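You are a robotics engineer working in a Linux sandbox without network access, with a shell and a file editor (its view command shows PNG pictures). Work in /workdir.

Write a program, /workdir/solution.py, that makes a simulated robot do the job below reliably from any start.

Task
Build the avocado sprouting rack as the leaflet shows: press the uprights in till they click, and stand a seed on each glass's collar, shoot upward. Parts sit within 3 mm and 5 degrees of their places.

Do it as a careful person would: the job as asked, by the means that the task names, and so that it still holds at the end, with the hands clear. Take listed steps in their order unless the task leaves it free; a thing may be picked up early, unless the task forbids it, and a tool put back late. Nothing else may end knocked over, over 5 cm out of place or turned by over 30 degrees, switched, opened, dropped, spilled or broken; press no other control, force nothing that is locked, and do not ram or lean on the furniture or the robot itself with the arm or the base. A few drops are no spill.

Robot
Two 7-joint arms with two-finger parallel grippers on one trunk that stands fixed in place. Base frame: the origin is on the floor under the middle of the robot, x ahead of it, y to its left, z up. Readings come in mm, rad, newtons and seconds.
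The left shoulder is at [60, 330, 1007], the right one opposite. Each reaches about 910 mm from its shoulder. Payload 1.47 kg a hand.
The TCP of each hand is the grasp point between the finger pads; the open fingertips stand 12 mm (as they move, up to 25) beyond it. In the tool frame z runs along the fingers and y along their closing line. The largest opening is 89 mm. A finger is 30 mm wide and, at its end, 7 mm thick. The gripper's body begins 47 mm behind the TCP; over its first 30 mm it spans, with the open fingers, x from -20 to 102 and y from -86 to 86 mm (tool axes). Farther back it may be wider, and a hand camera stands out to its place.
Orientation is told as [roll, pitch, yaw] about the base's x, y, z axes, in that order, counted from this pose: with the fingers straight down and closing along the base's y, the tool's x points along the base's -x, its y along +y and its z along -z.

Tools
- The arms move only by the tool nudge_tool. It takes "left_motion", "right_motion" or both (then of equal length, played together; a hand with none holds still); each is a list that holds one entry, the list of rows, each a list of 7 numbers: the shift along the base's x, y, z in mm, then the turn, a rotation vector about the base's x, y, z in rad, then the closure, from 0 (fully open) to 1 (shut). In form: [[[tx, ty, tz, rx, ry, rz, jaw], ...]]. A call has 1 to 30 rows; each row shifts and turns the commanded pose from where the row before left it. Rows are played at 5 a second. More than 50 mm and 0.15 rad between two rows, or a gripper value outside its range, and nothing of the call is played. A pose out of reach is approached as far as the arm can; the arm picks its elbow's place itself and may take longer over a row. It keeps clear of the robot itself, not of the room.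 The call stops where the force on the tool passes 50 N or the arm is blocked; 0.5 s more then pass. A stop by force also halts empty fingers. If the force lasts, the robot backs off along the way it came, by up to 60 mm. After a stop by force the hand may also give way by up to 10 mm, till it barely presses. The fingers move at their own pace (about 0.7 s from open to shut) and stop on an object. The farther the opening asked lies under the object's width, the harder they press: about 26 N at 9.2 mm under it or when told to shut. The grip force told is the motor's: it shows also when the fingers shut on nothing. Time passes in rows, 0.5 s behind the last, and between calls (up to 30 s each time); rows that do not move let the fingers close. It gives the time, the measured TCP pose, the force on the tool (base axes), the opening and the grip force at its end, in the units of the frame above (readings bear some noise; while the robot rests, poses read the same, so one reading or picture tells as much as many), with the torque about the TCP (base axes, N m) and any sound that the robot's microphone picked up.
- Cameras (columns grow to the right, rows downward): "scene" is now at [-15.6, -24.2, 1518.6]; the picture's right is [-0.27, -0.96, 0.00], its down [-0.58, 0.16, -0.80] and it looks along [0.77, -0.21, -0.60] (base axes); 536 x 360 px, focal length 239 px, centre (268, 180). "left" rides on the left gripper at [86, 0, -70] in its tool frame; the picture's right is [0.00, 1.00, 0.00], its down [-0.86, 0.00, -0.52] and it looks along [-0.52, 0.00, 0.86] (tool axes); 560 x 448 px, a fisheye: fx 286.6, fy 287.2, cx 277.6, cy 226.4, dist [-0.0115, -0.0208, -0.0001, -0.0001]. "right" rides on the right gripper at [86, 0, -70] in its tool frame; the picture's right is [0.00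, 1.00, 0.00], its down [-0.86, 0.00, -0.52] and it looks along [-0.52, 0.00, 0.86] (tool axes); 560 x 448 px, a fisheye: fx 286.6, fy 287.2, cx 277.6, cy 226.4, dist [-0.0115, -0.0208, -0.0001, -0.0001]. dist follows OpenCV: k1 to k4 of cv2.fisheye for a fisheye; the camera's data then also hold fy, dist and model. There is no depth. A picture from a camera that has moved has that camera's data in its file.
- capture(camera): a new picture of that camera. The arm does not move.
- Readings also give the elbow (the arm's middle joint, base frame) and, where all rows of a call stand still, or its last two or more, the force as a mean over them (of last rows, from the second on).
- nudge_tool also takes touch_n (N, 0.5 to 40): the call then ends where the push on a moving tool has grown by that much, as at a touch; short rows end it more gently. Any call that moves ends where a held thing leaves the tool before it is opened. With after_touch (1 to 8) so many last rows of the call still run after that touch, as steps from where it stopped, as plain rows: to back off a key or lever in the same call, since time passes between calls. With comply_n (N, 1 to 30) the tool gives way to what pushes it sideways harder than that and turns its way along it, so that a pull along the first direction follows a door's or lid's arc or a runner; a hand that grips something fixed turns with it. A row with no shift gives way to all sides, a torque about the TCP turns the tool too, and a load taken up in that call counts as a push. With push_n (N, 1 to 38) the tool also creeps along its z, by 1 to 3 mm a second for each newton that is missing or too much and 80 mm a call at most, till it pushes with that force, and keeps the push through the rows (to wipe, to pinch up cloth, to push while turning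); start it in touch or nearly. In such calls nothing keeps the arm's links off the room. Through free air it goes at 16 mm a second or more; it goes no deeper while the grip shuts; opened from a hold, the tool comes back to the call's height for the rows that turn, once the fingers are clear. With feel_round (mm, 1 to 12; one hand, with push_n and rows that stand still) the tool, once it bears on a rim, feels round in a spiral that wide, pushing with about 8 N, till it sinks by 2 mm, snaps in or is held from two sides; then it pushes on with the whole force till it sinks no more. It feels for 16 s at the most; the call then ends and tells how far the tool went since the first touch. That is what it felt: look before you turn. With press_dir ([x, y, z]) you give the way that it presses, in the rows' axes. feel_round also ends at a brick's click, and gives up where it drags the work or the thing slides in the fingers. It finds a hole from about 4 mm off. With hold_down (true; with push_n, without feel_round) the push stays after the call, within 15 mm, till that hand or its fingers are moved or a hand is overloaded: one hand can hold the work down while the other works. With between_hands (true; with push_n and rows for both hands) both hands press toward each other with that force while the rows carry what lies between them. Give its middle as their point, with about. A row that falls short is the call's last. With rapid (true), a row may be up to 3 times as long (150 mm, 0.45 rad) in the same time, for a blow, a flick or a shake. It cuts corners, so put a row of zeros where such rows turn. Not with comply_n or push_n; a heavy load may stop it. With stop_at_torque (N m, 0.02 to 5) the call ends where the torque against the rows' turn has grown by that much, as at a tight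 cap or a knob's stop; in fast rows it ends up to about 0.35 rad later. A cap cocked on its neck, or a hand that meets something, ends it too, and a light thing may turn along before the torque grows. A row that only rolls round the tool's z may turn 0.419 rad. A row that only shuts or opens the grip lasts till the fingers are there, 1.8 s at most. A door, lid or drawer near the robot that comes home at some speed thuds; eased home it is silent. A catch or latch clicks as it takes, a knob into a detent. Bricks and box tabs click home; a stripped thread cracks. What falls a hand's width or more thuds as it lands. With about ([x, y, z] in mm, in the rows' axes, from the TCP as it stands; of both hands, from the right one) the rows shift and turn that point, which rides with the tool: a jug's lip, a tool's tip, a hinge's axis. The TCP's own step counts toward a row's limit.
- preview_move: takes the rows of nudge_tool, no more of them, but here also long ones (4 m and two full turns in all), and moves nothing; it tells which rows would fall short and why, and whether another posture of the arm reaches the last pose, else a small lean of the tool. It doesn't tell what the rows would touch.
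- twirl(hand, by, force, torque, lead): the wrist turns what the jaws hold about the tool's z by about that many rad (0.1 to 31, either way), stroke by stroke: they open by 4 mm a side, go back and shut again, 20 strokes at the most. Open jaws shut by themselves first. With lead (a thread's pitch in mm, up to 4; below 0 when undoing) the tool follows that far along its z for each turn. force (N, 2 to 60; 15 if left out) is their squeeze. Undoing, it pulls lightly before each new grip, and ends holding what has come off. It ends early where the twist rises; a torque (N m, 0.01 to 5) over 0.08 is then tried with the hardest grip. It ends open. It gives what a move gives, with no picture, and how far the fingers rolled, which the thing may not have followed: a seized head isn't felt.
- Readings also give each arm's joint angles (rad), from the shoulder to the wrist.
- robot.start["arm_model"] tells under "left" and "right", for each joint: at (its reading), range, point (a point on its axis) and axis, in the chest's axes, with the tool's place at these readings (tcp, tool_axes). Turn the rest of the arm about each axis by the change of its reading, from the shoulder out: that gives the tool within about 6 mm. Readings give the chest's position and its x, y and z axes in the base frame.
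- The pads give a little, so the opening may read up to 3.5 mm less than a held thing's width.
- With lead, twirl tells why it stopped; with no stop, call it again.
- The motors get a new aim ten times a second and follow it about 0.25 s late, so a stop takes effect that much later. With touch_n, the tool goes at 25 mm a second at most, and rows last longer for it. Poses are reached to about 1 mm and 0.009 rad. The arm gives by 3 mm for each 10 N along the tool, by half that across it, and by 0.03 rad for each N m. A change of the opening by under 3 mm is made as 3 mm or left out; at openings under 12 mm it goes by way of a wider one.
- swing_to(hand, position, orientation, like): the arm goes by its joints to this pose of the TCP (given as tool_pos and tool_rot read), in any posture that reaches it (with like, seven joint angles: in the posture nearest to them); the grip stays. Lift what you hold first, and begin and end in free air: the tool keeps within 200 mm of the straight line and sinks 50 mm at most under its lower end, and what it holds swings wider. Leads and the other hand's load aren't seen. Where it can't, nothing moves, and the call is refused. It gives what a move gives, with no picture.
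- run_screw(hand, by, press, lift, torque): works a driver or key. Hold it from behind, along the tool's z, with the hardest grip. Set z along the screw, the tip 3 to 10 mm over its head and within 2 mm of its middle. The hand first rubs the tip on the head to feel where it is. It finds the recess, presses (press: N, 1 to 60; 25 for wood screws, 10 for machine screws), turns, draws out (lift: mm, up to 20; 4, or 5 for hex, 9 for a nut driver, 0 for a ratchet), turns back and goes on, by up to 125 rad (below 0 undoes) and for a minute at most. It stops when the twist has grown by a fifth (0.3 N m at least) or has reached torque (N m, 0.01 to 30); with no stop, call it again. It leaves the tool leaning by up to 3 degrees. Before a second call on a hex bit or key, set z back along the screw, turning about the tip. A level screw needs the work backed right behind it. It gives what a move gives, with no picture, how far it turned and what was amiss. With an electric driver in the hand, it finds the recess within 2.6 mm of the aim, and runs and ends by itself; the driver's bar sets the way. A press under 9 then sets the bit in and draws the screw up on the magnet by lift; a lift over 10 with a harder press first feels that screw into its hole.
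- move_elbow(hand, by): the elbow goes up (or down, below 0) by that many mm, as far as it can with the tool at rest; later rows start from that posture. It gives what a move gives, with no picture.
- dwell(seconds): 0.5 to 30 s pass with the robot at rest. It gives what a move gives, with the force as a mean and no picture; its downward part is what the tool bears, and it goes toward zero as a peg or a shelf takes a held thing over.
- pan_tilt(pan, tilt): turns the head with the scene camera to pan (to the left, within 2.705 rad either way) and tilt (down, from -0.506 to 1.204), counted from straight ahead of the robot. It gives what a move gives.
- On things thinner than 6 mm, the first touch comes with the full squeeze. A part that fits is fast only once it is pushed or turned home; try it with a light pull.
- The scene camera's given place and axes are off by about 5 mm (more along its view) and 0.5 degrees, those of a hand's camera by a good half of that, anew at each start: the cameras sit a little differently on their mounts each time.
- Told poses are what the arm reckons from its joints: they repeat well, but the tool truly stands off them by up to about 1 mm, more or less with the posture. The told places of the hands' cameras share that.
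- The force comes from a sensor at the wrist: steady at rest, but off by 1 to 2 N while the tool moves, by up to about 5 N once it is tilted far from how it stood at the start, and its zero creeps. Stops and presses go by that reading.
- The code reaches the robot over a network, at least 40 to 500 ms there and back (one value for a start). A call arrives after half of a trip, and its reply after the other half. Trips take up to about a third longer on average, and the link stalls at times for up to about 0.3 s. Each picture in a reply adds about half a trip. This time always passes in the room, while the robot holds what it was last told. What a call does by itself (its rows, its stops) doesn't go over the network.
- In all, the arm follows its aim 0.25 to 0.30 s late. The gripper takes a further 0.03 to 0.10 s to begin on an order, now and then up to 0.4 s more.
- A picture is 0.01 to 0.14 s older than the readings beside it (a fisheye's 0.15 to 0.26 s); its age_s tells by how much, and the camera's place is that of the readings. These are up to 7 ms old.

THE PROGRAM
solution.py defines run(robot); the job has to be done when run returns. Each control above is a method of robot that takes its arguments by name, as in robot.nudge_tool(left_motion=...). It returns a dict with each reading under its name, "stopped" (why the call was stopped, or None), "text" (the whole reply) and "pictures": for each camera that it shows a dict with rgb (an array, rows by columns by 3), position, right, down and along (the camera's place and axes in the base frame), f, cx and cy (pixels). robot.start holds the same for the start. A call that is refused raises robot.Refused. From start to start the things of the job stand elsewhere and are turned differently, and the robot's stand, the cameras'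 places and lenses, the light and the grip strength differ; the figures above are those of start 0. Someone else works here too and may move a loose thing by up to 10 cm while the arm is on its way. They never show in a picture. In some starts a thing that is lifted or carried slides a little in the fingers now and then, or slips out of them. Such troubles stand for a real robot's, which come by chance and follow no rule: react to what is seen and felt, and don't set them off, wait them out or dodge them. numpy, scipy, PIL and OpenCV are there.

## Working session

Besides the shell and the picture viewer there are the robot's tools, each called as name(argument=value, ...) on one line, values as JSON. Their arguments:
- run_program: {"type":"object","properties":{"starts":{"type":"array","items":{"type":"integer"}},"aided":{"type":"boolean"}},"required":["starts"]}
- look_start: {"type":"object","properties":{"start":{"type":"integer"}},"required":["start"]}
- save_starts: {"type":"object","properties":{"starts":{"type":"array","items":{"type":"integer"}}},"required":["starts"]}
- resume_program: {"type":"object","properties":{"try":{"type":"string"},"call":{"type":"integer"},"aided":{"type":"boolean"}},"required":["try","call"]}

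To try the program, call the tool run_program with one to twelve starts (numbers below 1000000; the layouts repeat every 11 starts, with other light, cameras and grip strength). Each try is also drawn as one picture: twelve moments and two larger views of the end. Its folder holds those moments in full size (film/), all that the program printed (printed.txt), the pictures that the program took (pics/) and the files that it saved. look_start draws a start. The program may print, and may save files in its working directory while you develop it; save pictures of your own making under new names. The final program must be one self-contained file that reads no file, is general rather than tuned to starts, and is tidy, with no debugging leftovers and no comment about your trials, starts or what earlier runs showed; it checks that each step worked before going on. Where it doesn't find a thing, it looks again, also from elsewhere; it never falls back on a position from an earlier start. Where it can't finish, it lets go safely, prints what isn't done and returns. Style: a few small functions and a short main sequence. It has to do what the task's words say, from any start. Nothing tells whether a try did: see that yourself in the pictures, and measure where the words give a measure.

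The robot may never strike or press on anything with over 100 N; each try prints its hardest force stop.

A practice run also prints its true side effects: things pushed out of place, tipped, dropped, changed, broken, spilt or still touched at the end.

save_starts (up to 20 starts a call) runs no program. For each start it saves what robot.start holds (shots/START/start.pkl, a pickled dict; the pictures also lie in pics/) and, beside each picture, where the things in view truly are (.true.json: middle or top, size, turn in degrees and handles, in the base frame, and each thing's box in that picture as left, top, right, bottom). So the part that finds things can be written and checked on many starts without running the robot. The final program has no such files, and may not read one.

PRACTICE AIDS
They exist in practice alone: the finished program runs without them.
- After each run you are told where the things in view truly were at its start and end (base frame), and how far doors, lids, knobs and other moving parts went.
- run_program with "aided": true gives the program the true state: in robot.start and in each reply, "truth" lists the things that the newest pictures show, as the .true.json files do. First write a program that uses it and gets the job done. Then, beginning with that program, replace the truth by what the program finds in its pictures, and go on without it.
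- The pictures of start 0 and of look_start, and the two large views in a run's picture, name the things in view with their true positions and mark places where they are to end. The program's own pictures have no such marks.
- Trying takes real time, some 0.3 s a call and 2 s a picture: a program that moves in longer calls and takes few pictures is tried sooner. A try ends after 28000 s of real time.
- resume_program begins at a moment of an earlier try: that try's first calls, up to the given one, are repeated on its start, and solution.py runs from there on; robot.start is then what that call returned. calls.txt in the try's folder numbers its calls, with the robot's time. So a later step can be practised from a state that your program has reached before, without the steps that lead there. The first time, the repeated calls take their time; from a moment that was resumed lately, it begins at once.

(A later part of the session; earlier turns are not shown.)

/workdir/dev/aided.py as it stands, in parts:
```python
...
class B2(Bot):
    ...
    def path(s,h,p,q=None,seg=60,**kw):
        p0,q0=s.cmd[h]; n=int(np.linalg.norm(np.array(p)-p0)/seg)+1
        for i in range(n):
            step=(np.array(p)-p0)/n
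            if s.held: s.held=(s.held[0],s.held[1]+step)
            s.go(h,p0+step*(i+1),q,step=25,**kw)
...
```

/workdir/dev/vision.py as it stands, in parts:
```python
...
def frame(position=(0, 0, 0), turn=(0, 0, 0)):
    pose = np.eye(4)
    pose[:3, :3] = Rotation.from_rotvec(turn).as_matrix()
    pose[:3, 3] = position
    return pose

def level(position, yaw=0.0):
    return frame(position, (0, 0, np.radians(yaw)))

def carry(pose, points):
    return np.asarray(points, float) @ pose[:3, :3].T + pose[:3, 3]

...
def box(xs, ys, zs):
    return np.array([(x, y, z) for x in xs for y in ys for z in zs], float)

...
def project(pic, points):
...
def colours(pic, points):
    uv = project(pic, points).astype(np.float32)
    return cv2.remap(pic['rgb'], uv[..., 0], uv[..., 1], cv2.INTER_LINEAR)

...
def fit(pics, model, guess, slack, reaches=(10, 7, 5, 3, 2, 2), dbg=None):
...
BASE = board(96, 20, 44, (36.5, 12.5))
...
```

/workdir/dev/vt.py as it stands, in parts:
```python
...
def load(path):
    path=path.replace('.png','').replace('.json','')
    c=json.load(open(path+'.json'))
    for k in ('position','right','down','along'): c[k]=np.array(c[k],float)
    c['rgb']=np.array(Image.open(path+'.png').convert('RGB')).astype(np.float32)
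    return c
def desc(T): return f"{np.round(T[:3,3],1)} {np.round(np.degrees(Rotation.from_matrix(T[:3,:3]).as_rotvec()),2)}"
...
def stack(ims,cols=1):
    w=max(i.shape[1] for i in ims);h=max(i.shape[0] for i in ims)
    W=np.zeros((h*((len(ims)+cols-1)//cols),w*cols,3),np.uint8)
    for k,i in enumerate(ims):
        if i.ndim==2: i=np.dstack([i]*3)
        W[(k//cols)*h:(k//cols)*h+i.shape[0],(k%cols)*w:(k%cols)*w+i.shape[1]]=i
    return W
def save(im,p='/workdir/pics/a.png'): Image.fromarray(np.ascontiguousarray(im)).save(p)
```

run_program(starts=[11,12,13,14,15,16,17,18,19,20], aided=true)

```text
start 11: the program ran to its end; ended at 56 s after 38 calls; force stops 0; side effects: none; picture: runs/015_start11/film.png
truly, at the start (base frame, mm): rack base middle [702.0, -64.0, 764.0], turned -90.0 degrees; sprouting glass middle [695.0, 176.0, 806.0], turned -90.0 degrees; sprouting glass middle [695.0, 256.0, 806.0], turned -90.0 degrees; sprouting glass middle [775.0, 176.0, 806.0], turned -90.0 degrees; sprouting glass middle [775.0, 256.0, 806.0], turned -90.0 degrees; rack rail middle [592.0, -65.0, 760.0], turned -90.0 degrees; seed collar middle [594.0, -300.0, 763.0], turned -90.0 degrees; sprouted seed middle [750.0, -299.0, 785.0], turned -90.0 degrees; seed collar middle [594.0, -385.0, 763.0], turned -90.0 degrees; sprouted seed middle [750.0, -369.0, 785.0], turned -40.0 degrees; seed collar middle [676.0, -300.0, 763.0], turned -90.0 degrees; sprouted seed middle [818.0, -299.0, 785.0], turned 10.0 degrees; seed collar middle [676.0, -385.0, 763.0], turned -90.0 degrees; sprouted seed middle [818.0, -369.0, 785.0], turned 60.0 degrees; rack upright middle [598.0, 247.0, 800.0], turned -90.0 degrees; rack upright middle [598.0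, 183.0, 800.0], turned -90.0 degrees
truly, at the end (base frame, mm): rack base middle [702.0, -64.0, 764.0], turned -90.0 degrees; sprouting glass middle [695.0, 176.0, 806.0], turned -90.0 degrees; sprouting glass middle [695.0, 256.0, 806.0], turned -90.0 degrees; sprouting glass middle [775.0, 176.0, 806.0], turned -90.0 degrees; sprouting glass middle [775.0, 256.0, 806.0], turned -90.0 degrees; rack rail middle [592.0, -65.0, 760.0], turned -90.0 degrees; seed collar middle [594.0, -300.0, 763.0], turned -90.0 degrees; sprouted seed middle [750.0, -299.0, 785.0], turned -90.0 degrees; seed collar middle [594.0, -385.0, 763.0], turned -90.0 degrees; sprouted seed middle [750.0, -369.0, 785.0], turned -40.0 degrees; seed collar middle [676.0, -300.0, 763.0], turned -90.0 degrees; sprouted seed middle [818.0, -299.0, 785.0], turned 10.0 degrees; seed collar middle [676.0, -385.0, 763.0], turned -90.0 degrees; sprouted seed middle [818.0, -369.0, 785.0], turned 60.0 degrees; rack upright middle [598.0, 247.0, 800.0], turned -90.0 degrees; rack upright middle [598.0, 183.0, 800.0], turned -90.0 degrees

start 12: the program ran to its end; ended at 56 s after 38 calls; force stops 0; side effects: none; picture: runs/015_start12/film.png
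truly, at the start (base frame, mm): rack base middle [705.0, -77.0, 764.0], turned -87.0 degrees; sprouting glass middle [687.0, 163.0, 806.0], turned -87.0 degrees; sprouting glass middle [683.0, 242.0, 806.0], turned -87.0 degrees; sprouting glass middle [767.0, 167.0, 806.0], turned -87.0 degrees; sprouting glass middle [763.0, 247.0, 806.0], turned -87.0 degrees; rack rail middle [595.0, -83.0, 760.0], turned -87.0 degrees; seed collar middle [608.0, -317.0, 763.0], turned -87.0 degrees; sprouted seed middle [763.0, -309.0, 785.0], turned -87.0 degrees; seed collar middle [612.0, -402.0, 763.0], turned -87.0 degrees; sprouted seed middle [767.0, -379.0, 785.0], turned -37.0 degrees; seed collar middle [690.0, -313.0, 763.0], turned -87.0 degrees; sprouted seed middle [831.0, -305.0, 785.0], turned 13.0 degrees; seed collar middle [694.0, -398.0, 763.0], turned -87.0 degrees; sprouted seed middle [835.0, -375.0, 785.0], turned 63.0 degrees; rack upright middle [586.0, 229.0, 800.0], turned -87.0 degrees; rack upright middle [590.0, 165.0, 800.0], turned -87.0 degrees
truly, at the end (base frame, mm): rack base middle [705.0, -77.0, 764.0], turned -87.0 degrees; sprouting glass middle [687.0, 163.0, 806.0], turned -87.0 degrees; sprouting glass middle [683.0, 242.0, 806.0], turned -87.0 degrees; sprouting glass middle [767.0, 167.0, 806.0], turned -87.0 degrees; sprouting glass middle [763.0, 247.0, 806.0], turned -87.0 degrees; rack rail middle [595.0, -83.0, 760.0], turned -87.0 degrees; seed collar middle [608.0, -317.0, 763.0], turned -87.0 degrees; sprouted seed middle [763.0, -309.0, 785.0], turned -87.0 degrees; seed collar middle [612.0, -402.0, 763.0], turned -87.0 degrees; sprouted seed middle [767.0, -379.0, 785.0], turned -37.0 degrees; seed collar middle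 [690.0, -313.0, 763.0], turned -87.0 degrees; sprouted seed middle [831.0, -305.0, 785.0], turned 13.0 degrees; seed collar middle [694.0, -398.0, 763.0], turned -87.0 degrees; sprouted seed middle [835.0, -375.0, 785.0], turned 63.0 degrees; rack upright middle [586.0, 229.0, 800.0], turned -87.0 degrees; rack upright middle [590.0, 165.0, 800.0], turned -87.0 degrees

start 13: the program ran to its end; ended at 53 s after 38 calls; force stops 0; side effects: none; picture: runs/015_start13/film.png
truly, at the start (base frame, mm): rack base middle [695.0, -7.0, 764.0], turned -90.0 degrees; sprouting glass middle [691.0, 233.0, 806.0], turned -90.0 degrees; sprouting glass middle [691.0, 313.0, 806.0], turned -90.0 degrees; sprouting glass middle [771.0, 233.0, 806.0], turned -90.0 degrees; sprouting glass middle [771.0, 313.0, 806.0], turned -90.0 degrees; rack rail middle [585.0, -6.0, 760.0], turned -90.0 degrees; seed collar middle [585.0, -241.0, 763.0], turned -90.0 degrees; sprouted seed middle [741.0, -242.0, 785.0], turned -90.0 degrees; seed collar middle [584.0, -326.0, 763.0], turned -90.0 degrees; sprouted seed middle [741.0, -312.0, 785.0], turned -40.0 degrees; seed collar middle [667.0, -242.0, 763.0], turned -90.0 degrees; sprouted seed middle [809.0, -242.0, 785.0], turned 10.0 degrees; seed collar middle [666.0, -327.0, 763.0], turned -90.0 degrees; sprouted seed middle [809.0, -312.0, 785.0], turned 60.0 degrees; rack upright middle [594.0, 306.0, 800.0], turned -90.0 degrees; rack upright middle [594.0, 242.0, 800.0], turned -90.0 degrees
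truly, at the end (base frame, mm): rack base middle [695.0, -7.0, 764.0], turned -90.0 degrees; sprouting glass middle [691.0, 233.0, 806.0], turned -90.0 degrees; sprouting glass middle [691.0, 313.0, 806.0], turned -90.0 degrees; sprouting glass middle [771.0, 233.0, 806.0], turned -90.0 degrees; sprouting glass middle [771.0, 313.0, 806.0], turned -90.0 degrees; rack rail middle [585.0, -6.0, 760.0], turned -90.0 degrees; seed collar middle [585.0, -241.0, 763.0], turned -90.0 degrees; sprouted seed middle [741.0, -242.0, 785.0], turned -90.0 degrees; seed collar middle [584.0, -326.0, 763.0], turned -90.0 degrees; sprouted seed middle [741.0, -312.0, 785.0], turned -40.0 degrees; seed collar middle [667.0, -242.0, 763.0], turned -90.0 degrees; sprouted seed middle [809.0, -242.0, 785.0], turned 10.0 degrees; seed collar middle [666.0, -327.0, 763.0], turned -90.0 degrees; sprouted seed middle [809.0, -312.0, 785.0], turned 60.0 degrees; rack upright middle [594.0, 306.0, 800.0], turned -90.0 degrees; rack upright middle [594.0, 242.0, 800.0], turned -90.0 degrees

start 14: the program ran to its end; ended at 54 s after 38 calls; force stops 0; side effects: none; picture: runs/015_start14/film.png
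truly, at the start (base frame, mm): rack base middle [703.0, -35.0, 764.0], turned -88.0 degrees; sprouting glass middle [688.0, 204.0, 806.0], turned -88.0 degrees; sprouting glass middle [684.0, 284.0, 806.0], turned -88.0 degrees; sprouting glass middle [768.0, 208.0, 806.0], turned -88.0 degrees; sprouting glass middle [764.0, 288.0, 806.0], turned -88.0 degrees; rack rail middle [593.0, -40.0, 760.0], turned -88.0 degrees; seed collar middle [603.0, -275.0, 763.0], turned -88.0 degrees; sprouted seed middle [759.0, -268.0, 785.0], turned -88.0 degrees; seed collar middle [607.0, -360.0, 763.0], turned -88.0 degrees; sprouted seed middle [762.0, -338.0, 785.0], turned -38.0 degrees; seed collar middle [685.0, -271.0, 763.0], turned -88.0 degrees; sprouted seed middle [827.0, -265.0, 785.0], turned 12.0 degrees; seed collar middle [689.0, -356.0, 763.0], turned -88.0 degrees; sprouted seed middle [830.0, -335.0, 785.0], turned 62.0 degrees; rack upright middle [588.0, 272.0, 800.0], turned -88.0 degrees; rack upright middle [590.0, 208.0, 800.0], turned -88.0 degrees
truly, at the end (base frame, mm): rack base middle [703.0, -35.0, 764.0], turned -88.0 degrees; sprouting glass middle [688.0, 204.0, 806.0], turned -88.0 degrees; sprouting glass middle [684.0, 284.0, 806.0], turned -88.0 degrees; sprouting glass middle [768.0, 208.0, 806.0], turned -88.0 degrees; sprouting glass middle [764.0, 288.0, 806.0], turned -88.0 degrees; rack rail middle [593.0, -40.0, 760.0], turned -88.0 degrees; seed collar middle [603.0, -275.0, 763.0], turned -88.0 degrees; sprouted seed middle [759.0, -268.0, 785.0], turned -88.0 degrees; seed collar middle [607.0, -360.0, 763.0], turned -88.0 degrees; sprouted seed middle [762.0, -338.0, 785.0], turned -38.0 degrees; seed collar middle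 [685.0, -271.0, 763.0], turned -88.0 degrees; sprouted seed middle [827.0, -265.0, 785.0], turned 12.0 degrees; seed collar middle [689.0, -356.0, 763.0], turned -88.0 degrees; sprouted seed middle [830.0, -335.0, 785.0], turned 62.0 degrees; rack upright middle [588.0, 272.0, 800.0], turned -88.0 degrees; rack upright middle [590.0, 208.0, 800.0], turned -88.0 degrees

start 15: the program ran to its end; ended at 53 s after 38 calls; force stops 0; side effects: none; picture: runs/015_start15/film.png
truly, at the start (base frame, mm): rack base middle [698.0, -78.0, 764.0], turned -90.0 degrees; sprouting glass middle [692.0, 161.0, 806.0], turned -90.0 degrees; sprouting glass middle [691.0, 241.0, 806.0], turned -90.0 degrees; sprouting glass middle [772.0, 162.0, 806.0], turned -90.0 degrees; sprouting glass middle [771.0, 242.0, 806.0], turned -90.0 degrees; rack rail middle [588.0, -79.0, 760.0], turned -90.0 degrees; seed collar middle [590.0, -314.0, 763.0], turned -90.0 degrees; sprouted seed middle [746.0, -313.0, 785.0], turned -90.0 degrees; seed collar middle [590.0, -399.0, 763.0], turned -90.0 degrees; sprouted seed middle [746.0, -383.0, 785.0], turned -40.0 degrees; seed collar middle [672.0, -314.0, 763.0], turned -90.0 degrees; sprouted seed middle [814.0, -313.0, 785.0], turned 10.0 degrees; seed collar middle [672.0, -399.0, 763.0], turned -90.0 degrees; sprouted seed middle [814.0, -383.0, 785.0], turned 60.0 degrees; rack upright middle [594.0, 233.0, 800.0], turned -90.0 degrees; rack upright middle [595.0, 169.0, 800.0], turned -90.0 degrees
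truly, at the end (base frame, mm): rack base middle [698.0, -78.0, 764.0], turned -90.0 degrees; sprouting glass middle [692.0, 161.0, 806.0], turned -90.0 degrees; sprouting glass middle [691.0, 241.0, 806.0], turned -90.0 degrees; sprouting glass middle [772.0, 162.0, 806.0], turned -90.0 degrees; sprouting glass middle [771.0, 242.0, 806.0], turned -90.0 degrees; rack rail middle [588.0, -79.0, 760.0], turned -90.0 degrees; seed collar middle [590.0, -314.0, 763.0], turned -90.0 degrees; sprouted seed middle [746.0, -313.0, 785.0], turned -90.0 degrees; seed collar middle [590.0, -399.0, 763.0], turned -90.0 degrees; sprouted seed middle [746.0, -383.0, 785.0], turned -40.0 degrees; seed collar middle [672.0, -314.0, 763.0], turned -90.0 degrees; sprouted seed middle [814.0, -313.0, 785.0], turned 10.0 degrees; seed collar middle [672.0, -399.0, 763.0], turned -90.0 degrees; sprouted seed middle [814.0, -383.0, 785.0], turned 60.0 degrees; rack upright middle [594.0, 233.0, 800.0], turned -90.0 degrees; rack upright middle [595.0, 169.0, 800.0], turned -90.0 degrees

start 16: the program ran to its end; ended at 51 s after 38 calls; force stops 0; side effects: none; picture: runs/015_start16/film.png
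truly, at the start (base frame, mm): rack base middle [703.0, -30.0, 764.0], turned -87.0 degrees; sprouting glass middle [686.0, 209.0, 806.0], turned -87.0 degrees; sprouting glass middle [681.0, 289.0, 806.0], turned -87.0 degrees; sprouting glass middle [765.0, 214.0, 806.0], turned -87.0 degrees; sprouting glass middle [761.0, 293.0, 806.0], turned -87.0 degrees; rack rail middle [593.0, -36.0, 760.0], turned -87.0 degrees; seed collar middle [605.0, -270.0, 763.0], turned -87.0 degrees; sprouted seed middle [761.0, -262.0, 785.0], turned -87.0 degrees; seed collar middle [610.0, -355.0, 763.0], turned -87.0 degrees; sprouted seed middle [765.0, -332.0, 785.0], turned -37.0 degrees; seed collar middle [687.0, -266.0, 763.0], turned -87.0 degrees; sprouted seed middle [829.0, -259.0, 785.0], turned 13.0 degrees; seed collar middle [692.0, -351.0, 763.0], turned -87.0 degrees; sprouted seed middle [833.0, -329.0, 785.0], turned 63.0 degrees; rack upright middle [585.0, 276.0, 800.0], turned -87.0 degrees; rack upright middle [588.0, 212.0, 800.0], turned -87.0 degrees
truly, at the end (base frame, mm): rack base middle [703.0, -30.0, 764.0], turned -87.0 degrees; sprouting glass middle [686.0, 209.0, 806.0], turned -87.0 degrees; sprouting glass middle [681.0, 289.0, 806.0], turned -87.0 degrees; sprouting glass middle [765.0, 214.0, 806.0], turned -87.0 degrees; sprouting glass middle [761.0, 293.0, 806.0], turned -87.0 degrees; rack rail middle [593.0, -36.0, 760.0], turned -87.0 degrees; seed collar middle [605.0, -270.0, 763.0], turned -87.0 degrees; sprouted seed middle [761.0, -262.0, 785.0], turned -87.0 degrees; seed collar middle [610.0, -355.0, 763.0], turned -87.0 degrees; sprouted seed middle [765.0, -332.0, 785.0], turned -37.0 degrees; seed collar middle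 [687.0, -266.0, 763.0], turned -87.0 degrees; sprouted seed middle [829.0, -259.0, 785.0], turned 13.0 degrees; seed collar middle [692.0, -351.0, 763.0], turned -87.0 degrees; sprouted seed middle [833.0, -329.0, 785.0], turned 63.0 degrees; rack upright middle [585.0, 276.0, 800.0], turned -87.0 degrees; rack upright middle [588.0, 212.0, 800.0], turned -87.0 degrees

start 17: the program ran to its end; ended at 52 s after 38 calls; force stops 0; side effects: none; picture: runs/015_start17/film.png
truly, at the start (base frame, mm): rack base middle [695.0, -80.0, 764.0], turned -90.0 degrees; sprouting glass middle [692.0, 160.0, 806.0], turned -90.0 degrees; sprouting glass middle [692.0, 240.0, 806.0], turned -90.0 degrees; sprouting glass middle [772.0, 160.0, 806.0], turned -90.0 degrees; sprouting glass middle [772.0, 240.0, 806.0], turned -90.0 degrees; rack rail middle [585.0, -79.0, 760.0], turned -90.0 degrees; seed collar middle [583.0, -314.0, 763.0], turned -90.0 degrees; sprouted seed middle [739.0, -315.0, 785.0], turned -90.0 degrees; seed collar middle [582.0, -399.0, 763.0], turned -90.0 degrees; sprouted seed middle [738.0, -385.0, 785.0], turned -40.0 degrees; seed collar middle [665.0, -314.0, 763.0], turned -90.0 degrees; sprouted seed middle [807.0, -316.0, 785.0], turned 10.0 degrees; seed collar middle [664.0, -399.0, 763.0], turned -90.0 degrees; sprouted seed middle [806.0, -386.0, 785.0], turned 60.0 degrees; rack upright middle [595.0, 233.0, 800.0], turned -90.0 degrees; rack upright middle [595.0, 169.0, 800.0], turned -90.0 degrees
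truly, at the end (base frame, mm): rack base middle [695.0, -80.0, 764.0], turned -90.0 degrees; sprouting glass middle [692.0, 160.0, 806.0], turned -90.0 degrees; sprouting glass middle [692.0, 240.0, 806.0], turned -90.0 degrees; sprouting glass middle [772.0, 160.0, 806.0], turned -90.0 degrees; sprouting glass middle [772.0, 240.0, 806.0], turned -90.0 degrees; rack rail middle [585.0, -79.0, 760.0], turned -90.0 degrees; seed collar middle [583.0, -314.0, 763.0], turned -90.0 degrees; sprouted seed middle [739.0, -315.0, 785.0], turned -90.0 degrees; seed collar middle [582.0, -399.0, 763.0], turned -90.0 degrees; sprouted seed middle [738.0, -385.0, 785.0], turned -40.0 degrees; seed collar middle [665.0, -314.0, 763.0], turned -90.0 degrees; sprouted seed middle [807.0, -316.0, 785.0], turned 10.0 degrees; seed collar middle [664.0, -399.0, 763.0], turned -90.0 degrees; sprouted seed middle [806.0, -386.0, 785.0], turned 60.0 degrees; rack upright middle [595.0, 233.0, 800.0], turned -90.0 degrees; rack upright middle [595.0, 169.0, 800.0], turned -90.0 degrees

start 18: the program ran to its end; ended at 56 s after 38 calls; force stops 0; side effects: none; picture: runs/015_start18/film.png
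truly, at the start (base frame, mm): rack base middle [698.0, -38.0, 764.0], turned -88.0 degrees; sprouting glass middle [686.0, 202.0, 806.0], turned -88.0 degrees; sprouting glass middle [684.0, 282.0, 806.0], turned -88.0 degrees; sprouting glass middle [766.0, 204.0, 806.0], turned -88.0 degrees; sprouting glass middle [764.0, 284.0, 806.0], turned -88.0 degrees; rack rail middle [588.0, -41.0, 760.0], turned -88.0 degrees; seed collar middle [594.0, -276.0, 763.0], turned -88.0 degrees; sprouted seed middle [750.0, -272.0, 785.0], turned -88.0 degrees; seed collar middle [596.0, -361.0, 763.0], turned -88.0 degrees; sprouted seed middle [752.0, -342.0, 785.0], turned -38.0 degrees; seed collar middle [676.0, -274.0, 763.0], turned -88.0 degrees; sprouted seed middle [818.0, -270.0, 785.0], turned 12.0 degrees; seed collar middle [678.0, -359.0, 763.0], turned -88.0 degrees; sprouted seed middle [820.0, -340.0, 785.0], turned 62.0 degrees; rack upright middle [587.0, 271.0, 800.0], turned -88.0 degrees; rack upright middle [589.0, 207.0, 800.0], turned -88.0 degrees
truly, at the end (base frame, mm): rack base middle [698.0, -38.0, 764.0], turned -88.0 degrees; sprouting glass middle [686.0, 202.0, 806.0], turned -88.0 degrees; sprouting glass middle [684.0, 282.0, 806.0], turned -88.0 degrees; sprouting glass middle [766.0, 204.0, 806.0], turned -88.0 degrees; sprouting glass middle [764.0, 284.0, 806.0], turned -88.0 degrees; rack rail middle [588.0, -41.0, 760.0], turned -88.0 degrees; seed collar middle [594.0, -276.0, 763.0], turned -88.0 degrees; sprouted seed middle [750.0, -272.0, 785.0], turned -88.0 degrees; seed collar middle [596.0, -361.0, 763.0], turned -88.0 degrees; sprouted seed middle [752.0, -342.0, 785.0], turned -38.0 degrees; seed collar middle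 [676.0, -274.0, 763.0], turned -88.0 degrees; sprouted seed middle [818.0, -270.0, 785.0], turned 12.0 degrees; seed collar middle [678.0, -359.0, 763.0], turned -88.0 degrees; sprouted seed middle [820.0, -340.0, 785.0], turned 62.0 degrees; rack upright middle [587.0, 271.0, 800.0], turned -88.0 degrees; rack upright middle [589.0, 207.0, 800.0], turned -88.0 degrees

start 19: the program ran to its end; ended at 53 s after 38 calls; force stops 0; side effects: none; picture: runs/015_start19/film.png
truly, at the start (base frame, mm): rack base middle [699.0, -30.0, 764.0], turned -90.0 degrees; sprouting glass middle [692.0, 210.0, 806.0], turned -90.0 degrees; sprouting glass middle [691.0, 290.0, 806.0], turned -90.0 degrees; sprouting glass middle [772.0, 211.0, 806.0], turned -90.0 degrees; sprouting glass middle [771.0, 291.0, 806.0], turned -90.0 degrees; rack rail middle [589.0, -30.0, 760.0], turned -90.0 degrees; seed collar middle [590.0, -265.0, 763.0], turned -90.0 degrees; sprouted seed middle [746.0, -264.0, 785.0], turned -90.0 degrees; seed collar middle [591.0, -350.0, 763.0], turned -90.0 degrees; sprouted seed middle [747.0, -334.0, 785.0], turned -40.0 degrees; seed collar middle [672.0, -265.0, 763.0], turned -90.0 degrees; sprouted seed middle [814.0, -264.0, 785.0], turned 10.0 degrees; seed collar middle [673.0, -350.0, 763.0], turned -90.0 degrees; sprouted seed middle [815.0, -334.0, 785.0], turned 60.0 degrees; rack upright middle [594.0, 282.0, 800.0], turned -90.0 degrees; rack upright middle [595.0, 218.0, 800.0], turned -90.0 degrees
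truly, at the end (base frame, mm): rack base middle [699.0, -30.0, 764.0], turned -90.0 degrees; sprouting glass middle [692.0, 210.0, 806.0], turned -90.0 degrees; sprouting glass middle [691.0, 290.0, 806.0], turned -90.0 degrees; sprouting glass middle [772.0, 211.0, 806.0], turned -90.0 degrees; sprouting glass middle [771.0, 291.0, 806.0], turned -90.0 degrees; rack rail middle [589.0, -30.0, 760.0], turned -90.0 degrees; seed collar middle [590.0, -265.0, 763.0], turned -90.0 degrees; sprouted seed middle [746.0, -264.0, 785.0], turned -90.0 degrees; seed collar middle [591.0, -350.0, 763.0], turned -90.0 degrees; sprouted seed middle [747.0, -334.0, 785.0], turned -40.0 degrees; seed collar middle [672.0, -265.0, 763.0], turned -90.0 degrees; sprouted seed middle [814.0, -264.0, 785.0], turned 10.0 degrees; seed collar middle [673.0, -350.0, 763.0], turned -90.0 degrees; sprouted seed middle [815.0, -334.0, 785.0], turned 60.0 degrees; rack upright middle [594.0, 282.0, 800.0], turned -90.0 degrees; rack upright middle [595.0, 218.0, 800.0], turned -90.0 degrees

start 20: the program ran to its end; ended at 51 s after 38 calls; force stops 0; side effects: none; picture: runs/015_start20/film.png
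truly, at the start (base frame, mm): rack base middle [710.0, -79.0, 764.0], turned -88.0 degrees; sprouting glass middle [696.0, 161.0, 806.0], turned -88.0 degrees; sprouting glass middle [692.0, 241.0, 806.0], turned -88.0 degrees; sprouting glass middle [775.0, 164.0, 806.0], turned -88.0 degrees; sprouting glass middle [772.0, 244.0, 806.0], turned -88.0 degrees; rack rail middle [600.0, -83.0, 760.0], turned -88.0 degrees; seed collar middle [610.0, -318.0, 763.0], turned -88.0 degrees; sprouted seed middle [766.0, -312.0, 785.0], turned -88.0 degrees; seed collar middle [614.0, -403.0, 763.0], turned -88.0 degrees; sprouted seed middle [769.0, -382.0, 785.0], turned -38.0 degrees; seed collar middle [692.0, -315.0, 763.0], turned -88.0 degrees; sprouted seed middle [834.0, -309.0, 785.0], turned 12.0 degrees; seed collar middle [695.0, -400.0, 763.0], turned -88.0 degrees; sprouted seed middle [837.0, -379.0, 785.0], turned 62.0 degrees; rack upright middle [596.0, 229.0, 800.0], turned -88.0 degrees; rack upright middle [598.0, 165.0, 800.0], turned -88.0 degrees
truly, at the end (base frame, mm): rack base middle [710.0, -79.0, 764.0], turned -88.0 degrees; sprouting glass middle [696.0, 161.0, 806.0], turned -88.0 degrees; sprouting glass middle [692.0, 241.0, 806.0], turned -88.0 degrees; sprouting glass middle [775.0, 164.0, 806.0], turned -88.0 degrees; sprouting glass middle [772.0, 244.0, 806.0], turned -88.0 degrees; rack rail middle [600.0, -83.0, 760.0], turned -88.0 degrees; seed collar middle [610.0, -318.0, 763.0], turned -88.0 degrees; sprouted seed middle [766.0, -312.0, 785.0], turned -88.0 degrees; seed collar middle [614.0, -403.0, 763.0], turned -88.0 degrees; sprouted seed middle [769.0, -382.0, 785.0], turned -38.0 degrees; seed collar middle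 [692.0, -315.0, 763.0], turned -88.0 degrees; sprouted seed middle [834.0, -309.0, 785.0], turned 12.0 degrees; seed collar middle [695.0, -400.0, 763.0], turned -88.0 degrees; sprouted seed middle [837.0, -379.0, 785.0], turned 62.0 degrees; rack upright middle [596.0, 229.0, 800.0], turned -88.0 degrees; rack upright middle [598.0, 165.0, 800.0], turned -88.0 degrees
```

```bash
cd /workdir; cat >> dev/vt.py <<'E'
import pickle
from scipy.optimize import least_squares
def toolpose(p,rot):
    T=np.eye(4); T[:3,:3]=Rotation.from_euler('xyz',rot).as_matrix()@np.diag([-1.,1,-1]); T[:3,3]=p; return T
def dataset(s,run='015'):
    D=pickle.load(open(f'/workdir/runs/{run}_start{s}/data.pkl','rb'))
    for p in D:
        for k in ('position','right','down','along'): p[k]=np.array(p[k],float)
        p['rgb']=p['rgb'].astype(np.float32)
        if 'tcp' in p: p['tool']=toolpose(p['tcp'],p['rot'])
    return D
def truth(D,name,h):
    return [level((t['centre'][0],t['centre'][1],t['centre'][2]-h/2),t['yaw']+90) for t in D[0]['truth'] if name in t['name']]
def campose(p):
    T=np.eye(4); T[:3,:3]=np.c_[p['right'],p['down'],p['along']]; T[:3,3]=p['position']; return T
def moved(p,M):
    q=dict(p); q['position']=carry(M,p['position'])
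    for k in ('right','down','along'): q[k]=M[:3,:3]@p[k]
    return q
E
cat > /tmp/t2.py <<'E'
import sys; sys.path.insert(0,'/workdir/dev')
from vt import *
C=frame((86,0,-70))
out={}
for s in range(11,21):
    D=dataset(s); B=truth(D,'base',20)[0]
    for h in ('left','right'):
        P=[p for p in D if p['hand']==h]
        obs=[]
        for p in P:
            d={}; T,q=fit([p],BASE,B,(10,10,6,1,1,3),dbg=d)
            T,q=fit([p],BASE,T,(10,10,6,1,1,3),reaches=(3,2,2),dbg=d)
            x,e,pk=d[id(p)]; ok=(np.linalg.norm(project(p,x)-project(p,e),axis=1)<1)&(pk>0.03)
            obs.append((p,T,carry(np.linalg.inv(T),x[ok][::5]),project(p,x[ok][::5]),q))
        def res(v,prior=True):
            M=C@frame(v[:3],v[3:6]/100)@np.linalg.inv(C); Bv=B@frame((v[6],v[7],0),(0,0,v[8]/100)); r=[]
            for p,T,X,uv,q in obs:
                if p['tag'] in('top45','top14'): continue
                pp=moved(p,p['tool']@M@np.linalg.inv(p['tool']))
                r.append(((project(pp,carry(Bv,X))-uv)/np.sqrt(len(X))*3).ravel())
            r.append(v[6:8]/0.3); r.append(v[8:]/0.5)
            return np.concatenate(r)
        v=least_squares(res,np.zeros(9)).x
        M=C@frame(v[:3],v[3:6]/100)@np.linalg.inv(C); out[s,h]=M
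        print(s,h[0],'mount',v[:3],np.degrees(v[3:6]/100),'base',v[6:], 'f',P[0]['f'],'q',np.round([o[4] for o in obs],2))
        if s<13:
          for p,T,X,uv,q in obs:
            Tc=p['tool']@M@np.linalg.inv(p['tool'])@T; E=np.linalg.inv(B)@Tc; sg=150 if h=='left' else -150
            print('      ',p['tag'],desc(E),carry(E,[0,sg,20])-[0,sg,20])
pickle.dump(out,open('/workdir/dev/mounts.pkl','wb'))
E
python3 /tmp/t2.py
```

```text
11 l mount [-2.98  2.37  3.82] [-0.15 -0.17  0.15] base [ 0.31 -0.04  0.32] f 286.6 q [0.95 0.93 0.89 0.9  0.87 0.92 0.95 0.97]
       survey [ 0.5 -0.1 -0.1] [-0.11  0.05  0.08] [ 0.27 -0.04 -0.42]
       top88 [ 0.5 -0.3 -0. ] [-0.08  0.39  0.17] [ 0.16 -0.3  -0.22]
       top45 [ 0.5 -0.3 -0.1] [-0.06  0.4   0.16] [ 0.24 -0.29 -0.22]
       top14 [ 0.5 -0.3 -0.1] [-0.11  0.39  0.17] [ 0.22 -0.26 -0.41]
       az [ 0.5  0.4 -0.1] [ 0.04 -0.11  0.17] [0.04 0.43 0.02]
       slot [ 0.2 -0.4 -0.1] [-0.08  0.3   0.23] [-0.32 -0.42 -0.28]
       slothigh [ 0.3 -0.3 -0.4] [-0.29 -0.05  0.23] [-0.31 -0.16 -1.2 ]
       parts [-0.2 -0.2 -0.2] [-0.05  0.28  0.16] [-0.53 -0.15 -0.38]
11 r mount [ 3.02  3.19 -0.63] [-0.14 -0.35 -0.05] base [-0.03 -0.22  0.49] f 286.6 q [0.98 0.95 0.91 0.9  0.87 0.93 0.96 0.99]
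       survey [-0.1  1.2 -1.7] [0.41 0.04 0.29] [ 0.64  1.01 -2.77]
       top88 [ 0.3 -0.3  0.1] [ 0.09 -0.05  0.25] [ 0.93 -0.29 -0.11]
       top45 [ 0.4 -0.3  0.1] [ 0.12 -0.04  0.25] [ 1.04 -0.35 -0.25]
       top14 [ 0.4 -0.3  0.1] [ 0.11 -0.08  0.27] [ 1.09 -0.35 -0.19]
       az [-0.2 -0.3  0.3] [-0.11 -0.62  0.29] [ 0.39 -0.22  0.59]
       slot [ 0.2 -0.5  0.3] [-0.03 -0.13  0.32] [ 0.95 -0.48  0.35]
       slothigh [ 0.1 -0.3 -0.3] [ 0.02 -0.35  0.31] [ 0.73 -0.29 -0.38]
       parts [-0.   1.2 -1.1] [0.39 0.12 0.26] [ 0.69  1.05 -2.11]
12 l mount [-0.47 -1.65  3.02] [-0.24  0.03  0.01] base [-0.09  0.06 -0.06] f 286.6 q [0.97 0.94 0.9  0.91 0.88 0.94 0.98 0.99]
       survey [-0.3  0.2 -0.7] [-0.3   0.5  -0.08] [ 0.12  0.28 -1.44]
       top88 [ 0.   0.3 -0.2] [-0.24 -0.29 -0.03] [-0.01  0.38 -0.78]
       top45 [ 0.   0.4 -0.2] [-0.32 -0.19 -0.01] [ 0.01  0.5  -1.07]
       top14 [ 0.   0.4 -0.2] [-0.27 -0.04 -0.02] [ 0.07  0.48 -0.87]
       az [-0.2 -0.1 -0.3] [-0.08 -0.32  0.01] [-0.32 -0.09 -0.46]
       slot [-0.1 -0.   0.3] [-0.29  0.08  0.05] [-0.15  0.08 -0.45]
       slothigh [-0.1 -0.1 -0. ] [-0.3  -0.16  0.01] [-0.21 -0.03 -0.83]
       parts [-0.  -0.5 -0.4] [-0.27  0.02  0.02] [-0.05 -0.37 -1.1 ]
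12 r mount [ 2.01  1.08 -0.2 ] [-0.03  0.15 -0.01] base [-0.2  -0.03  0.06] f 286.6 q [0.98 0.96 0.94 0.93 0.89 0.94 0.97 0.98]
       survey [-0.1  1.  -1.3] [ 0.35 -0.02  0.04] [-0.01  0.89 -2.23]
       top88 [-0.1 -0.   0.2] [ 0.18 -0.31  0.01] [-0.17 -0.08 -0.23]
       top45 [-0.1 -0.1  0.3] [ 0.16 -0.36 -0.01] [-0.2  -0.17 -0.17]
       top14 [-0.1 -0.1  0.3] [ 0.17 -0.25  0.  ] [-0.19 -0.13 -0.15]
       az [-0.1  0.3  0.4] [-0.07 -0.62  0.01] [-0.29  0.35  0.63]
       slot [ 0.  -0.4  0.2] [-0.02 -0.55  0.05] [-0.02 -0.37  0.27]
       slothigh [-0.4 -0.1 -0.4] [ 0.07 -0.49  0.03] [-0.5  -0.08 -0.62]
       parts [-0.1  0.7 -0.7] [0.27 0.26 0.05] [ 0.12  0.57 -1.43]
13 l mount [ 1.79 -0.49 -2.84] [-0.52 -0.34  0.01] base [-0.02  0.3  -0.54] f 286.6 q [0.99 0.96 0.92 0.92 0.9  0.95 0.97 0.99]
13 r mount [ 1.19 -1.38 -0.21] [ 0.28 -0.07 -0.01] base [-0.11  0.03 -0.1 ] f 286.6 q [0.98 0.95 0.9  0.92 0.88 0.93 0.97 0.98]
14 l mount [-3.61 -1.43  0.07] [-0.14 -0.1   0.01] base [-0.06 -0.17  0.77] f 286.6 q [0.99 0.95 0.89 0.91 0.88 0.93 0.96 0.99]
14 r mount [ 0.74  4.22 -5.98] [ 0.09 -0.1  -0.06] base [0.11 0.1  0.68] f 286.6 q [0.98 0.94 0.92 0.92 0.92 0.94 0.97 0.98]
15 l mount [-2.26 -0.31 -0.02] [-0.38  0.03  0.06] base [0.18 0.01 0.21] f 286.6 q [0.99 0.94 0.91 0.92 0.87 0.94 0.97 0.98]
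15 r mount [-2.2  -2.56  3.5 ] [-0.36 -0.01 -0.18] base [-0.11 -0.13  0.55] f 286.6 q [0.96 0.94 0.89 0.9  0.86 0.94 0.97 0.97]
16 l mount [ 2.12 -0.82 -2.91] [ 0.27 -0.17  0.31] base [ 0.07 -0.25  0.08] f 286.6 q [0.98 0.95 0.9  0.91 0.88 0.94 0.97 0.98]
16 r mount [-1.23  0.56 -0.73] [-0.02  0.07  0.35] base [-0.01  0.21 -0.28] f 286.6 q [0.98 0.94 0.91 0.9  0.88 0.93 0.98 0.98]
17 l mount [-1.06 -1.25 -1.88] [-0.01 -0.26 -0.28] base [ 0.07 -0.1  -0.72] f 286.6 q [0.97 0.94 0.9  0.9  0.88 0.92 0.96 0.99]
17 r mount [1.8  2.3  0.93] [ 0.01 -0.08 -0.34] base [ 0.01  0.38 -0.97] f 286.6 q [0.95 0.94 0.91 0.9  0.85 0.92 0.96 0.99]
18 l mount [-2.13 -0.96  0.72] [-0.52  0.07  0.15] base [ 0.1   0.17 -0.84] f 286.6 q [0.98 0.95 0.9  0.9  0.88 0.94 0.96 0.99]
18 r mount [-0.65 -0.48  4.62] [-0.05 -0.28  0.06] base [-0.31 -0.07 -0.64] f 286.6 q [0.97 0.95 0.93 0.92 0.89 0.92 0.97 0.98]
19 l mount [ 0.51 -0.27  1.73] [-0.3  -0.36  0.03] base [-0.03 -0.21  0.7 ] f 286.6 q [0.99 0.96 0.91 0.92 0.89 0.95 0.97 0.99]
19 r mount [-4.36  3.87  6.14] [-0.13 -0.47  0.17] base [0.16 0.4  0.35] f 286.6 q [0.98 0.96 0.93 0.93 0.89 0.94 0.97 0.96]
20 l mount [-0.23 -0.77 -3.26] [-0.01  0.1   0.2 ] base [-0.24  0.39  0.37] f 286.6 q [0.98 0.96 0.92 0.94 0.9  0.93 0.97 0.99]
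20 r mount [ 1.15  1.5  -2.27] [-0.29 -0.09 -0.31] base [0.22 0.04 0.65] f 286.6 q [0.95 0.94 0.94 0.92 0.9  0.94 0.96 0.99]
```

```bash
cd /workdir; cat >> dev/vt.py <<'E'
def tipz(w): return -29.7+np.sqrt(54.7**2-(w/2-9)**2)
def plane(c,T,o,u,v,ur,vr,s=4,grid=10,gain=1):
    U=np.arange(ur[0],ur[1],1/s); V=np.arange(vr[0],vr[1],1/s)
    P=carry(T,np.array(o,float)+U[None,:,None]*np.array(u,float)+V[:,None,None]*np.array(v,float))
    im=np.clip(255*(colours(c,P)/255)**(1/gain),0,255).astype(np.uint8)
    if grid:
        for a in range(int(np.ceil(ur[0]/grid))*grid,int(ur[1]),grid):
            x=int(round((a-ur[0])*s)); im[::4,min(x,im.shape[1]-1)]=(255,0,0) if a==0 else (0,255,255)
            if a%(2*grid)==0: cv2.putText(im,str(a),(x+1,10),0,0.35,(255,255,0),1)
        for a in range(int(np.ceil(vr[0]/grid))*grid,int(vr[1]),grid):
            y=int(round((a-vr[0])*s)); im[min(y,im.shape[0]-1),::4]=(255,0,0) if a==0 else (0,255,255)
            if a%(2*grid)==0: cv2.putText(im,str(a),(1,y-1),0,0.35,(255,255,0),1)
    return im
MOUNTS=pickle.load(open('/workdir/dev/mounts.pkl','rb'))
def fixed(p,s): return moved(p,p['tool']@MOUNTS[s,p['hand']]@np.linalg.inv(p['tool']))
E
cat > /tmp/t3.py <<'E'
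import sys; sys.path.insert(0,'/workdir/dev')
from vt import *
ims=[]
for s,h in((13,'left'),(15,'right')):
    D=dataset(s)
    for tag in ('survey','top45'):
        p=fixed([p for p in D if p['hand']==h and p['tag']==tag][0],s); w=p['width']
        ims.append(plane(p,p['tool'],(15,w/2,tipz(w)),(0,1,0),(0,0,1),(-20,30),(-50,10),8,5,2))
        if tag=='survey': ims.append(plane(p,p['tool'],(0,w/2,tipz(w)),(1,0,0),(0,0,1),(-25,25),(-50,10),8,5,2))
save(stack(ims,3))
E
python3 /tmp/t3.py
```

```text
(no output)
```

View /workdir/pics/a.png

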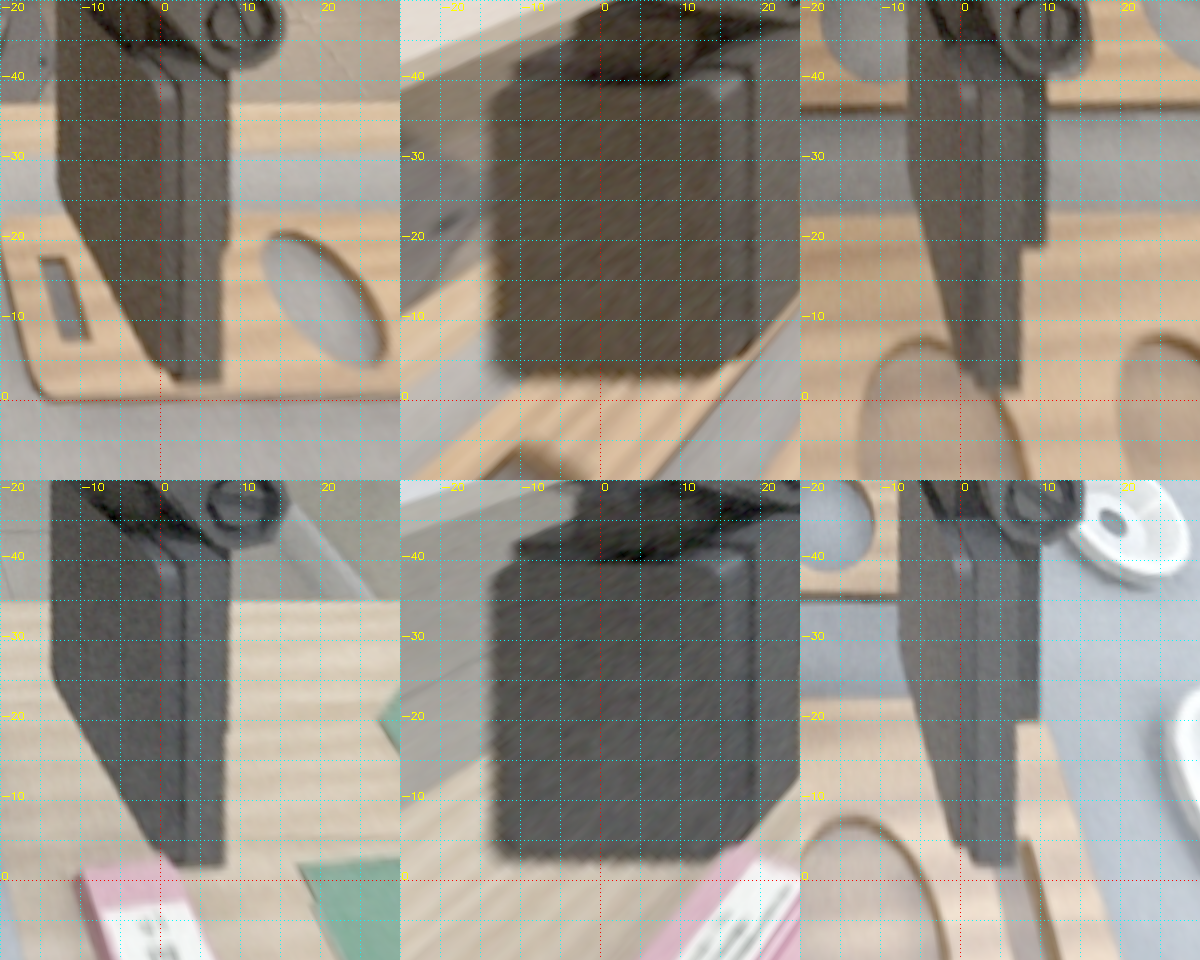

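```bash
cd /workdir; cat > /tmp/t4.py <<'E'
import sys; sys.path.insert(0,'/workdir/dev')
from vt import *
DS={s:dataset(s) for s in range(11,21)}
def fingers(w,x0=-14,x1=14,y0=0,y1=7.4,dz=-2):
    t=tipz(w)+dz
    return [dict(points=box((x0,x1),(s*(w/2+y0),s*(w/2+y1)),(t-20,t)),rise=GREY) for s in(1,-1)]
def ev(par,tags,verbose=False):
    E=[];Q=[]
    for s,D in DS.items():
        for p in D:
            if p['tag'] in tags:
                pf=fixed(p,s); d={}
                T,q=fit([p],fingers(p['width'],*par),p['tool']@frame((0,0,10))@frame((0,0,-10)),(5,5,5,.01,.01,.01),reaches=(20,14,10,6,4,2,2),dbg=d)
                # where the true camera would put the fingertips
                Tt=p['tool']@MOUNTS[s,p['hand']]@np.linalg.inv(p['tool'])@T
                e=carry(np.linalg.inv(p['tool'])@Tt,[0,0,12])-[0,0,12]; E.append(e); Q.append(q)
                if verbose: print(s,p['hand'][0],p['tag'],p['width'],e,round(q,2))
    E=np.array(E); return E.mean(0),E.std(0),np.abs(E-E.mean(0)).max(0),np.min(Q),np.mean(Q)
for tags in (('survey',),('top88',),('top45',),('top14',),('az',),('slot',),('parts',)):
    print(tags,*ev((-14,14,0,7.4,-2),tags))
ev((-14,14,0,7.4,-2),('survey',),True)
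E
python3 /tmp/t4.py
```

```text
('survey',) [ 1.44  0.34 -0.2 ] [0.48 0.71 0.52] [1.17 1.43 1.37] 0.4772727272727273 0.5960227272727272
('top88',) [ 1.52  0.3  -0.19] [0.47 0.67 0.59] [1.25 1.71 1.43] 0.4772727272727273 0.60625
('top45',) [ 1.06  0.28 -0.15] [0.49 0.69 0.6 ] [1.36 1.55 1.52] 0.625 0.66875
('top14',) [ 1.62  0.31 -0.75] [2.68 0.74 3.66] [ 9.21  1.54 11.37] 0.3977272727272727 0.571590909090909
('az',) [ 1.25  0.28 -0.1 ] [0.66 0.81 0.6 ] [1.37 1.66 1.29] 0.5568181818181818 0.625
('slot',) [ 1.14  0.38 -0.36] [0.47 0.56 0.74] [1.05 1.04 1.68] 0.6136363636363636 0.6522727272727273
('parts',) [ 1.23  0.3  -0.13] [0.54 0.58 0.55] [1.27 1.07 1.59] 0.6136363636363636 0.6573863636363637
11 l survey 88.8 [1.23 0.36 0.17] 0.62
11 r survey 88.8 [ 1.43 -0.55 -0.66] 0.59
12 l survey 88.8 [ 1.42 -0.83  1.17] 0.66
12 r survey 88.8 [2.06 0.98 0.09] 0.48
13 l survey 88.8 [0.74 0.22 0.09] 0.64
13 r survey 88.8 [ 1.84  1.77 -0.72] 0.61
14 l survey 88.7 [ 0.47  0.2  -0.37] 0.67
14 r survey 88.7 [ 1.26 -0.76 -0.27] 0.66
15 l survey 88.7 [ 1.41  0.14 -0.44] 0.72
15 r survey 88.7 [ 2.03 -0.37 -0.74] 0.61
16 l survey 88.8 [ 1.02  1.06 -0.19] 0.6
16 r survey 88.8 [ 1.85  0.45 -0.8 ] 0.57
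17 l survey 88.8 [ 1.61  0.86 -0.5 ] 0.6
17 r survey 88.8 [ 1.29  0.09 -0.13] 0.55
18 l survey 88.8 [ 1.23 -0.63  0.5 ] 0.51
18 r survey 88.8 [ 2.61  0.1  -0.94] 0.51
19 l survey 88.7 [ 1.    0.81 -0.46] 0.61
19 r survey 88.7 [1.77 1.44 0.55] 0.61
20 l survey 89.0 [ 1.08  0.95 -0.44] 0.6
20 r survey 89.0 [1.45 0.47 0.08] 0.49
```

```bash
cd /workdir; python3 - <<'E'
import sys; sys.path.insert(0,'dev')
from vt import *
ims=[]
for f in ('120_left','124_left','126_left','141_left','144_left','158_left','161_left','175_left'):
    p=load('runs/006_start0/pics/'+f)
    ims.append(cv2.resize(np.clip(p['rgb'],0,255).astype(np.uint8)[215:375,200:360][::-1,::-1],None,fx=2.5,fy=2.5,interpolation=cv2.INTER_CUBIC))
save(stack(ims,4))
E
python3 dev/kin.py
```

```text
[np.float64(0.0), np.float64(292.9582052102313), np.float64(52.52028179665453), np.float64(351.1157786257975), np.float64(0.0), np.float64(123.24451306244832)] 297.71659342401455
slotR left az -40 radial [787, 744, 705, 671, 644, 627, 620] az0 [787, 755, 725, 699, 678, 662, 652] az90 [787, 759, 734, 713, 695, 682, 674]
slotR right az 9 radial [591, 547, 507, 473, 447, 431, 428] az0 [591, 548, 508, 475, 449, 433, 427] az90 [591, 585, 581, 580, 581, 585, 591]
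slotL left az -22 radial [622, 579, 539, 505, 479, 463, 458] az0 [622, 582, 545, 514, 489, 472, 462] az90 [622, 607, 594, 584, 577, 573, 573]
up right az 47 radial [709, 666, 627, 593, 566, 549, 544] az0 [709, 680, 654, 631, 613, 599, 591] az90 [709, 678, 650, 625, 605, 591, 581]
up2 right az 50 radial [757, 714, 675, 641, 614, 597, 590] az0 [757, 730, 705, 684, 666, 654, 646] az90 [757, 724, 695, 669, 648, 632, 622]
hole4 left az -38 radial [761, 718, 677, 642, 614, 595, 586] az0 [761, 727, 696, 668, 645, 627, 616] az90 [761, 735, 710, 689, 671, 658, 649]
hole3 left az -34 radial [718, 674, 634, 598, 570, 551, 543] az0 [718, 682, 649, 620, 595, 577, 565] az90 [718, 694, 672, 653, 637, 625, 618]
hole1 right az 34 radial [700, 656, 615, 578, 549, 528, 518] az0 [700, 663, 629, 599, 574, 555, 542] az90 [700, 675, 653, 634, 617, 605, 597]
farglass left az -13 radial [665, 621, 581, 546, 518, 500, 493] az0 [665, 622, 583, 549, 522, 503, 494] az90 [665, 655, 648, 642, 639, 639, 641]
farseed right az -4 radial [702, 660, 623, 591, 568, 555, 553] az0 [702, 660, 623, 591, 568, 555, 553] az90 [702, 701, 701, 704, 709, 716, 725]
farseed right az 5 radial [696, 654, 616, 585, 562, 549, 547] az0 [696, 654, 617, 585, 562, 549, 547] az90 [696, 693, 693, 694, 698, 705, 713]
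rail right az 32 radial [540, 499, 462, 433, 414, 406, 411] az0 [540, 505, 475, 450, 432, 421, 416] az90 [540, 519, 502, 489, 480, 477, 478]
railon right az 27 radial [641, 598, 557, 523, 496, 479, 473] az0 [641, 602, 567, 536, 511, 494, 483] az90 [641, 622, 605, 591, 581, 574, 571]
railon left az -32 radial [696, 652, 612, 578, 551, 533, 527] az0 [696, 659, 625, 596, 572, 555, 544] az90 [696, 673, 653, 635, 622, 612, 607]
```

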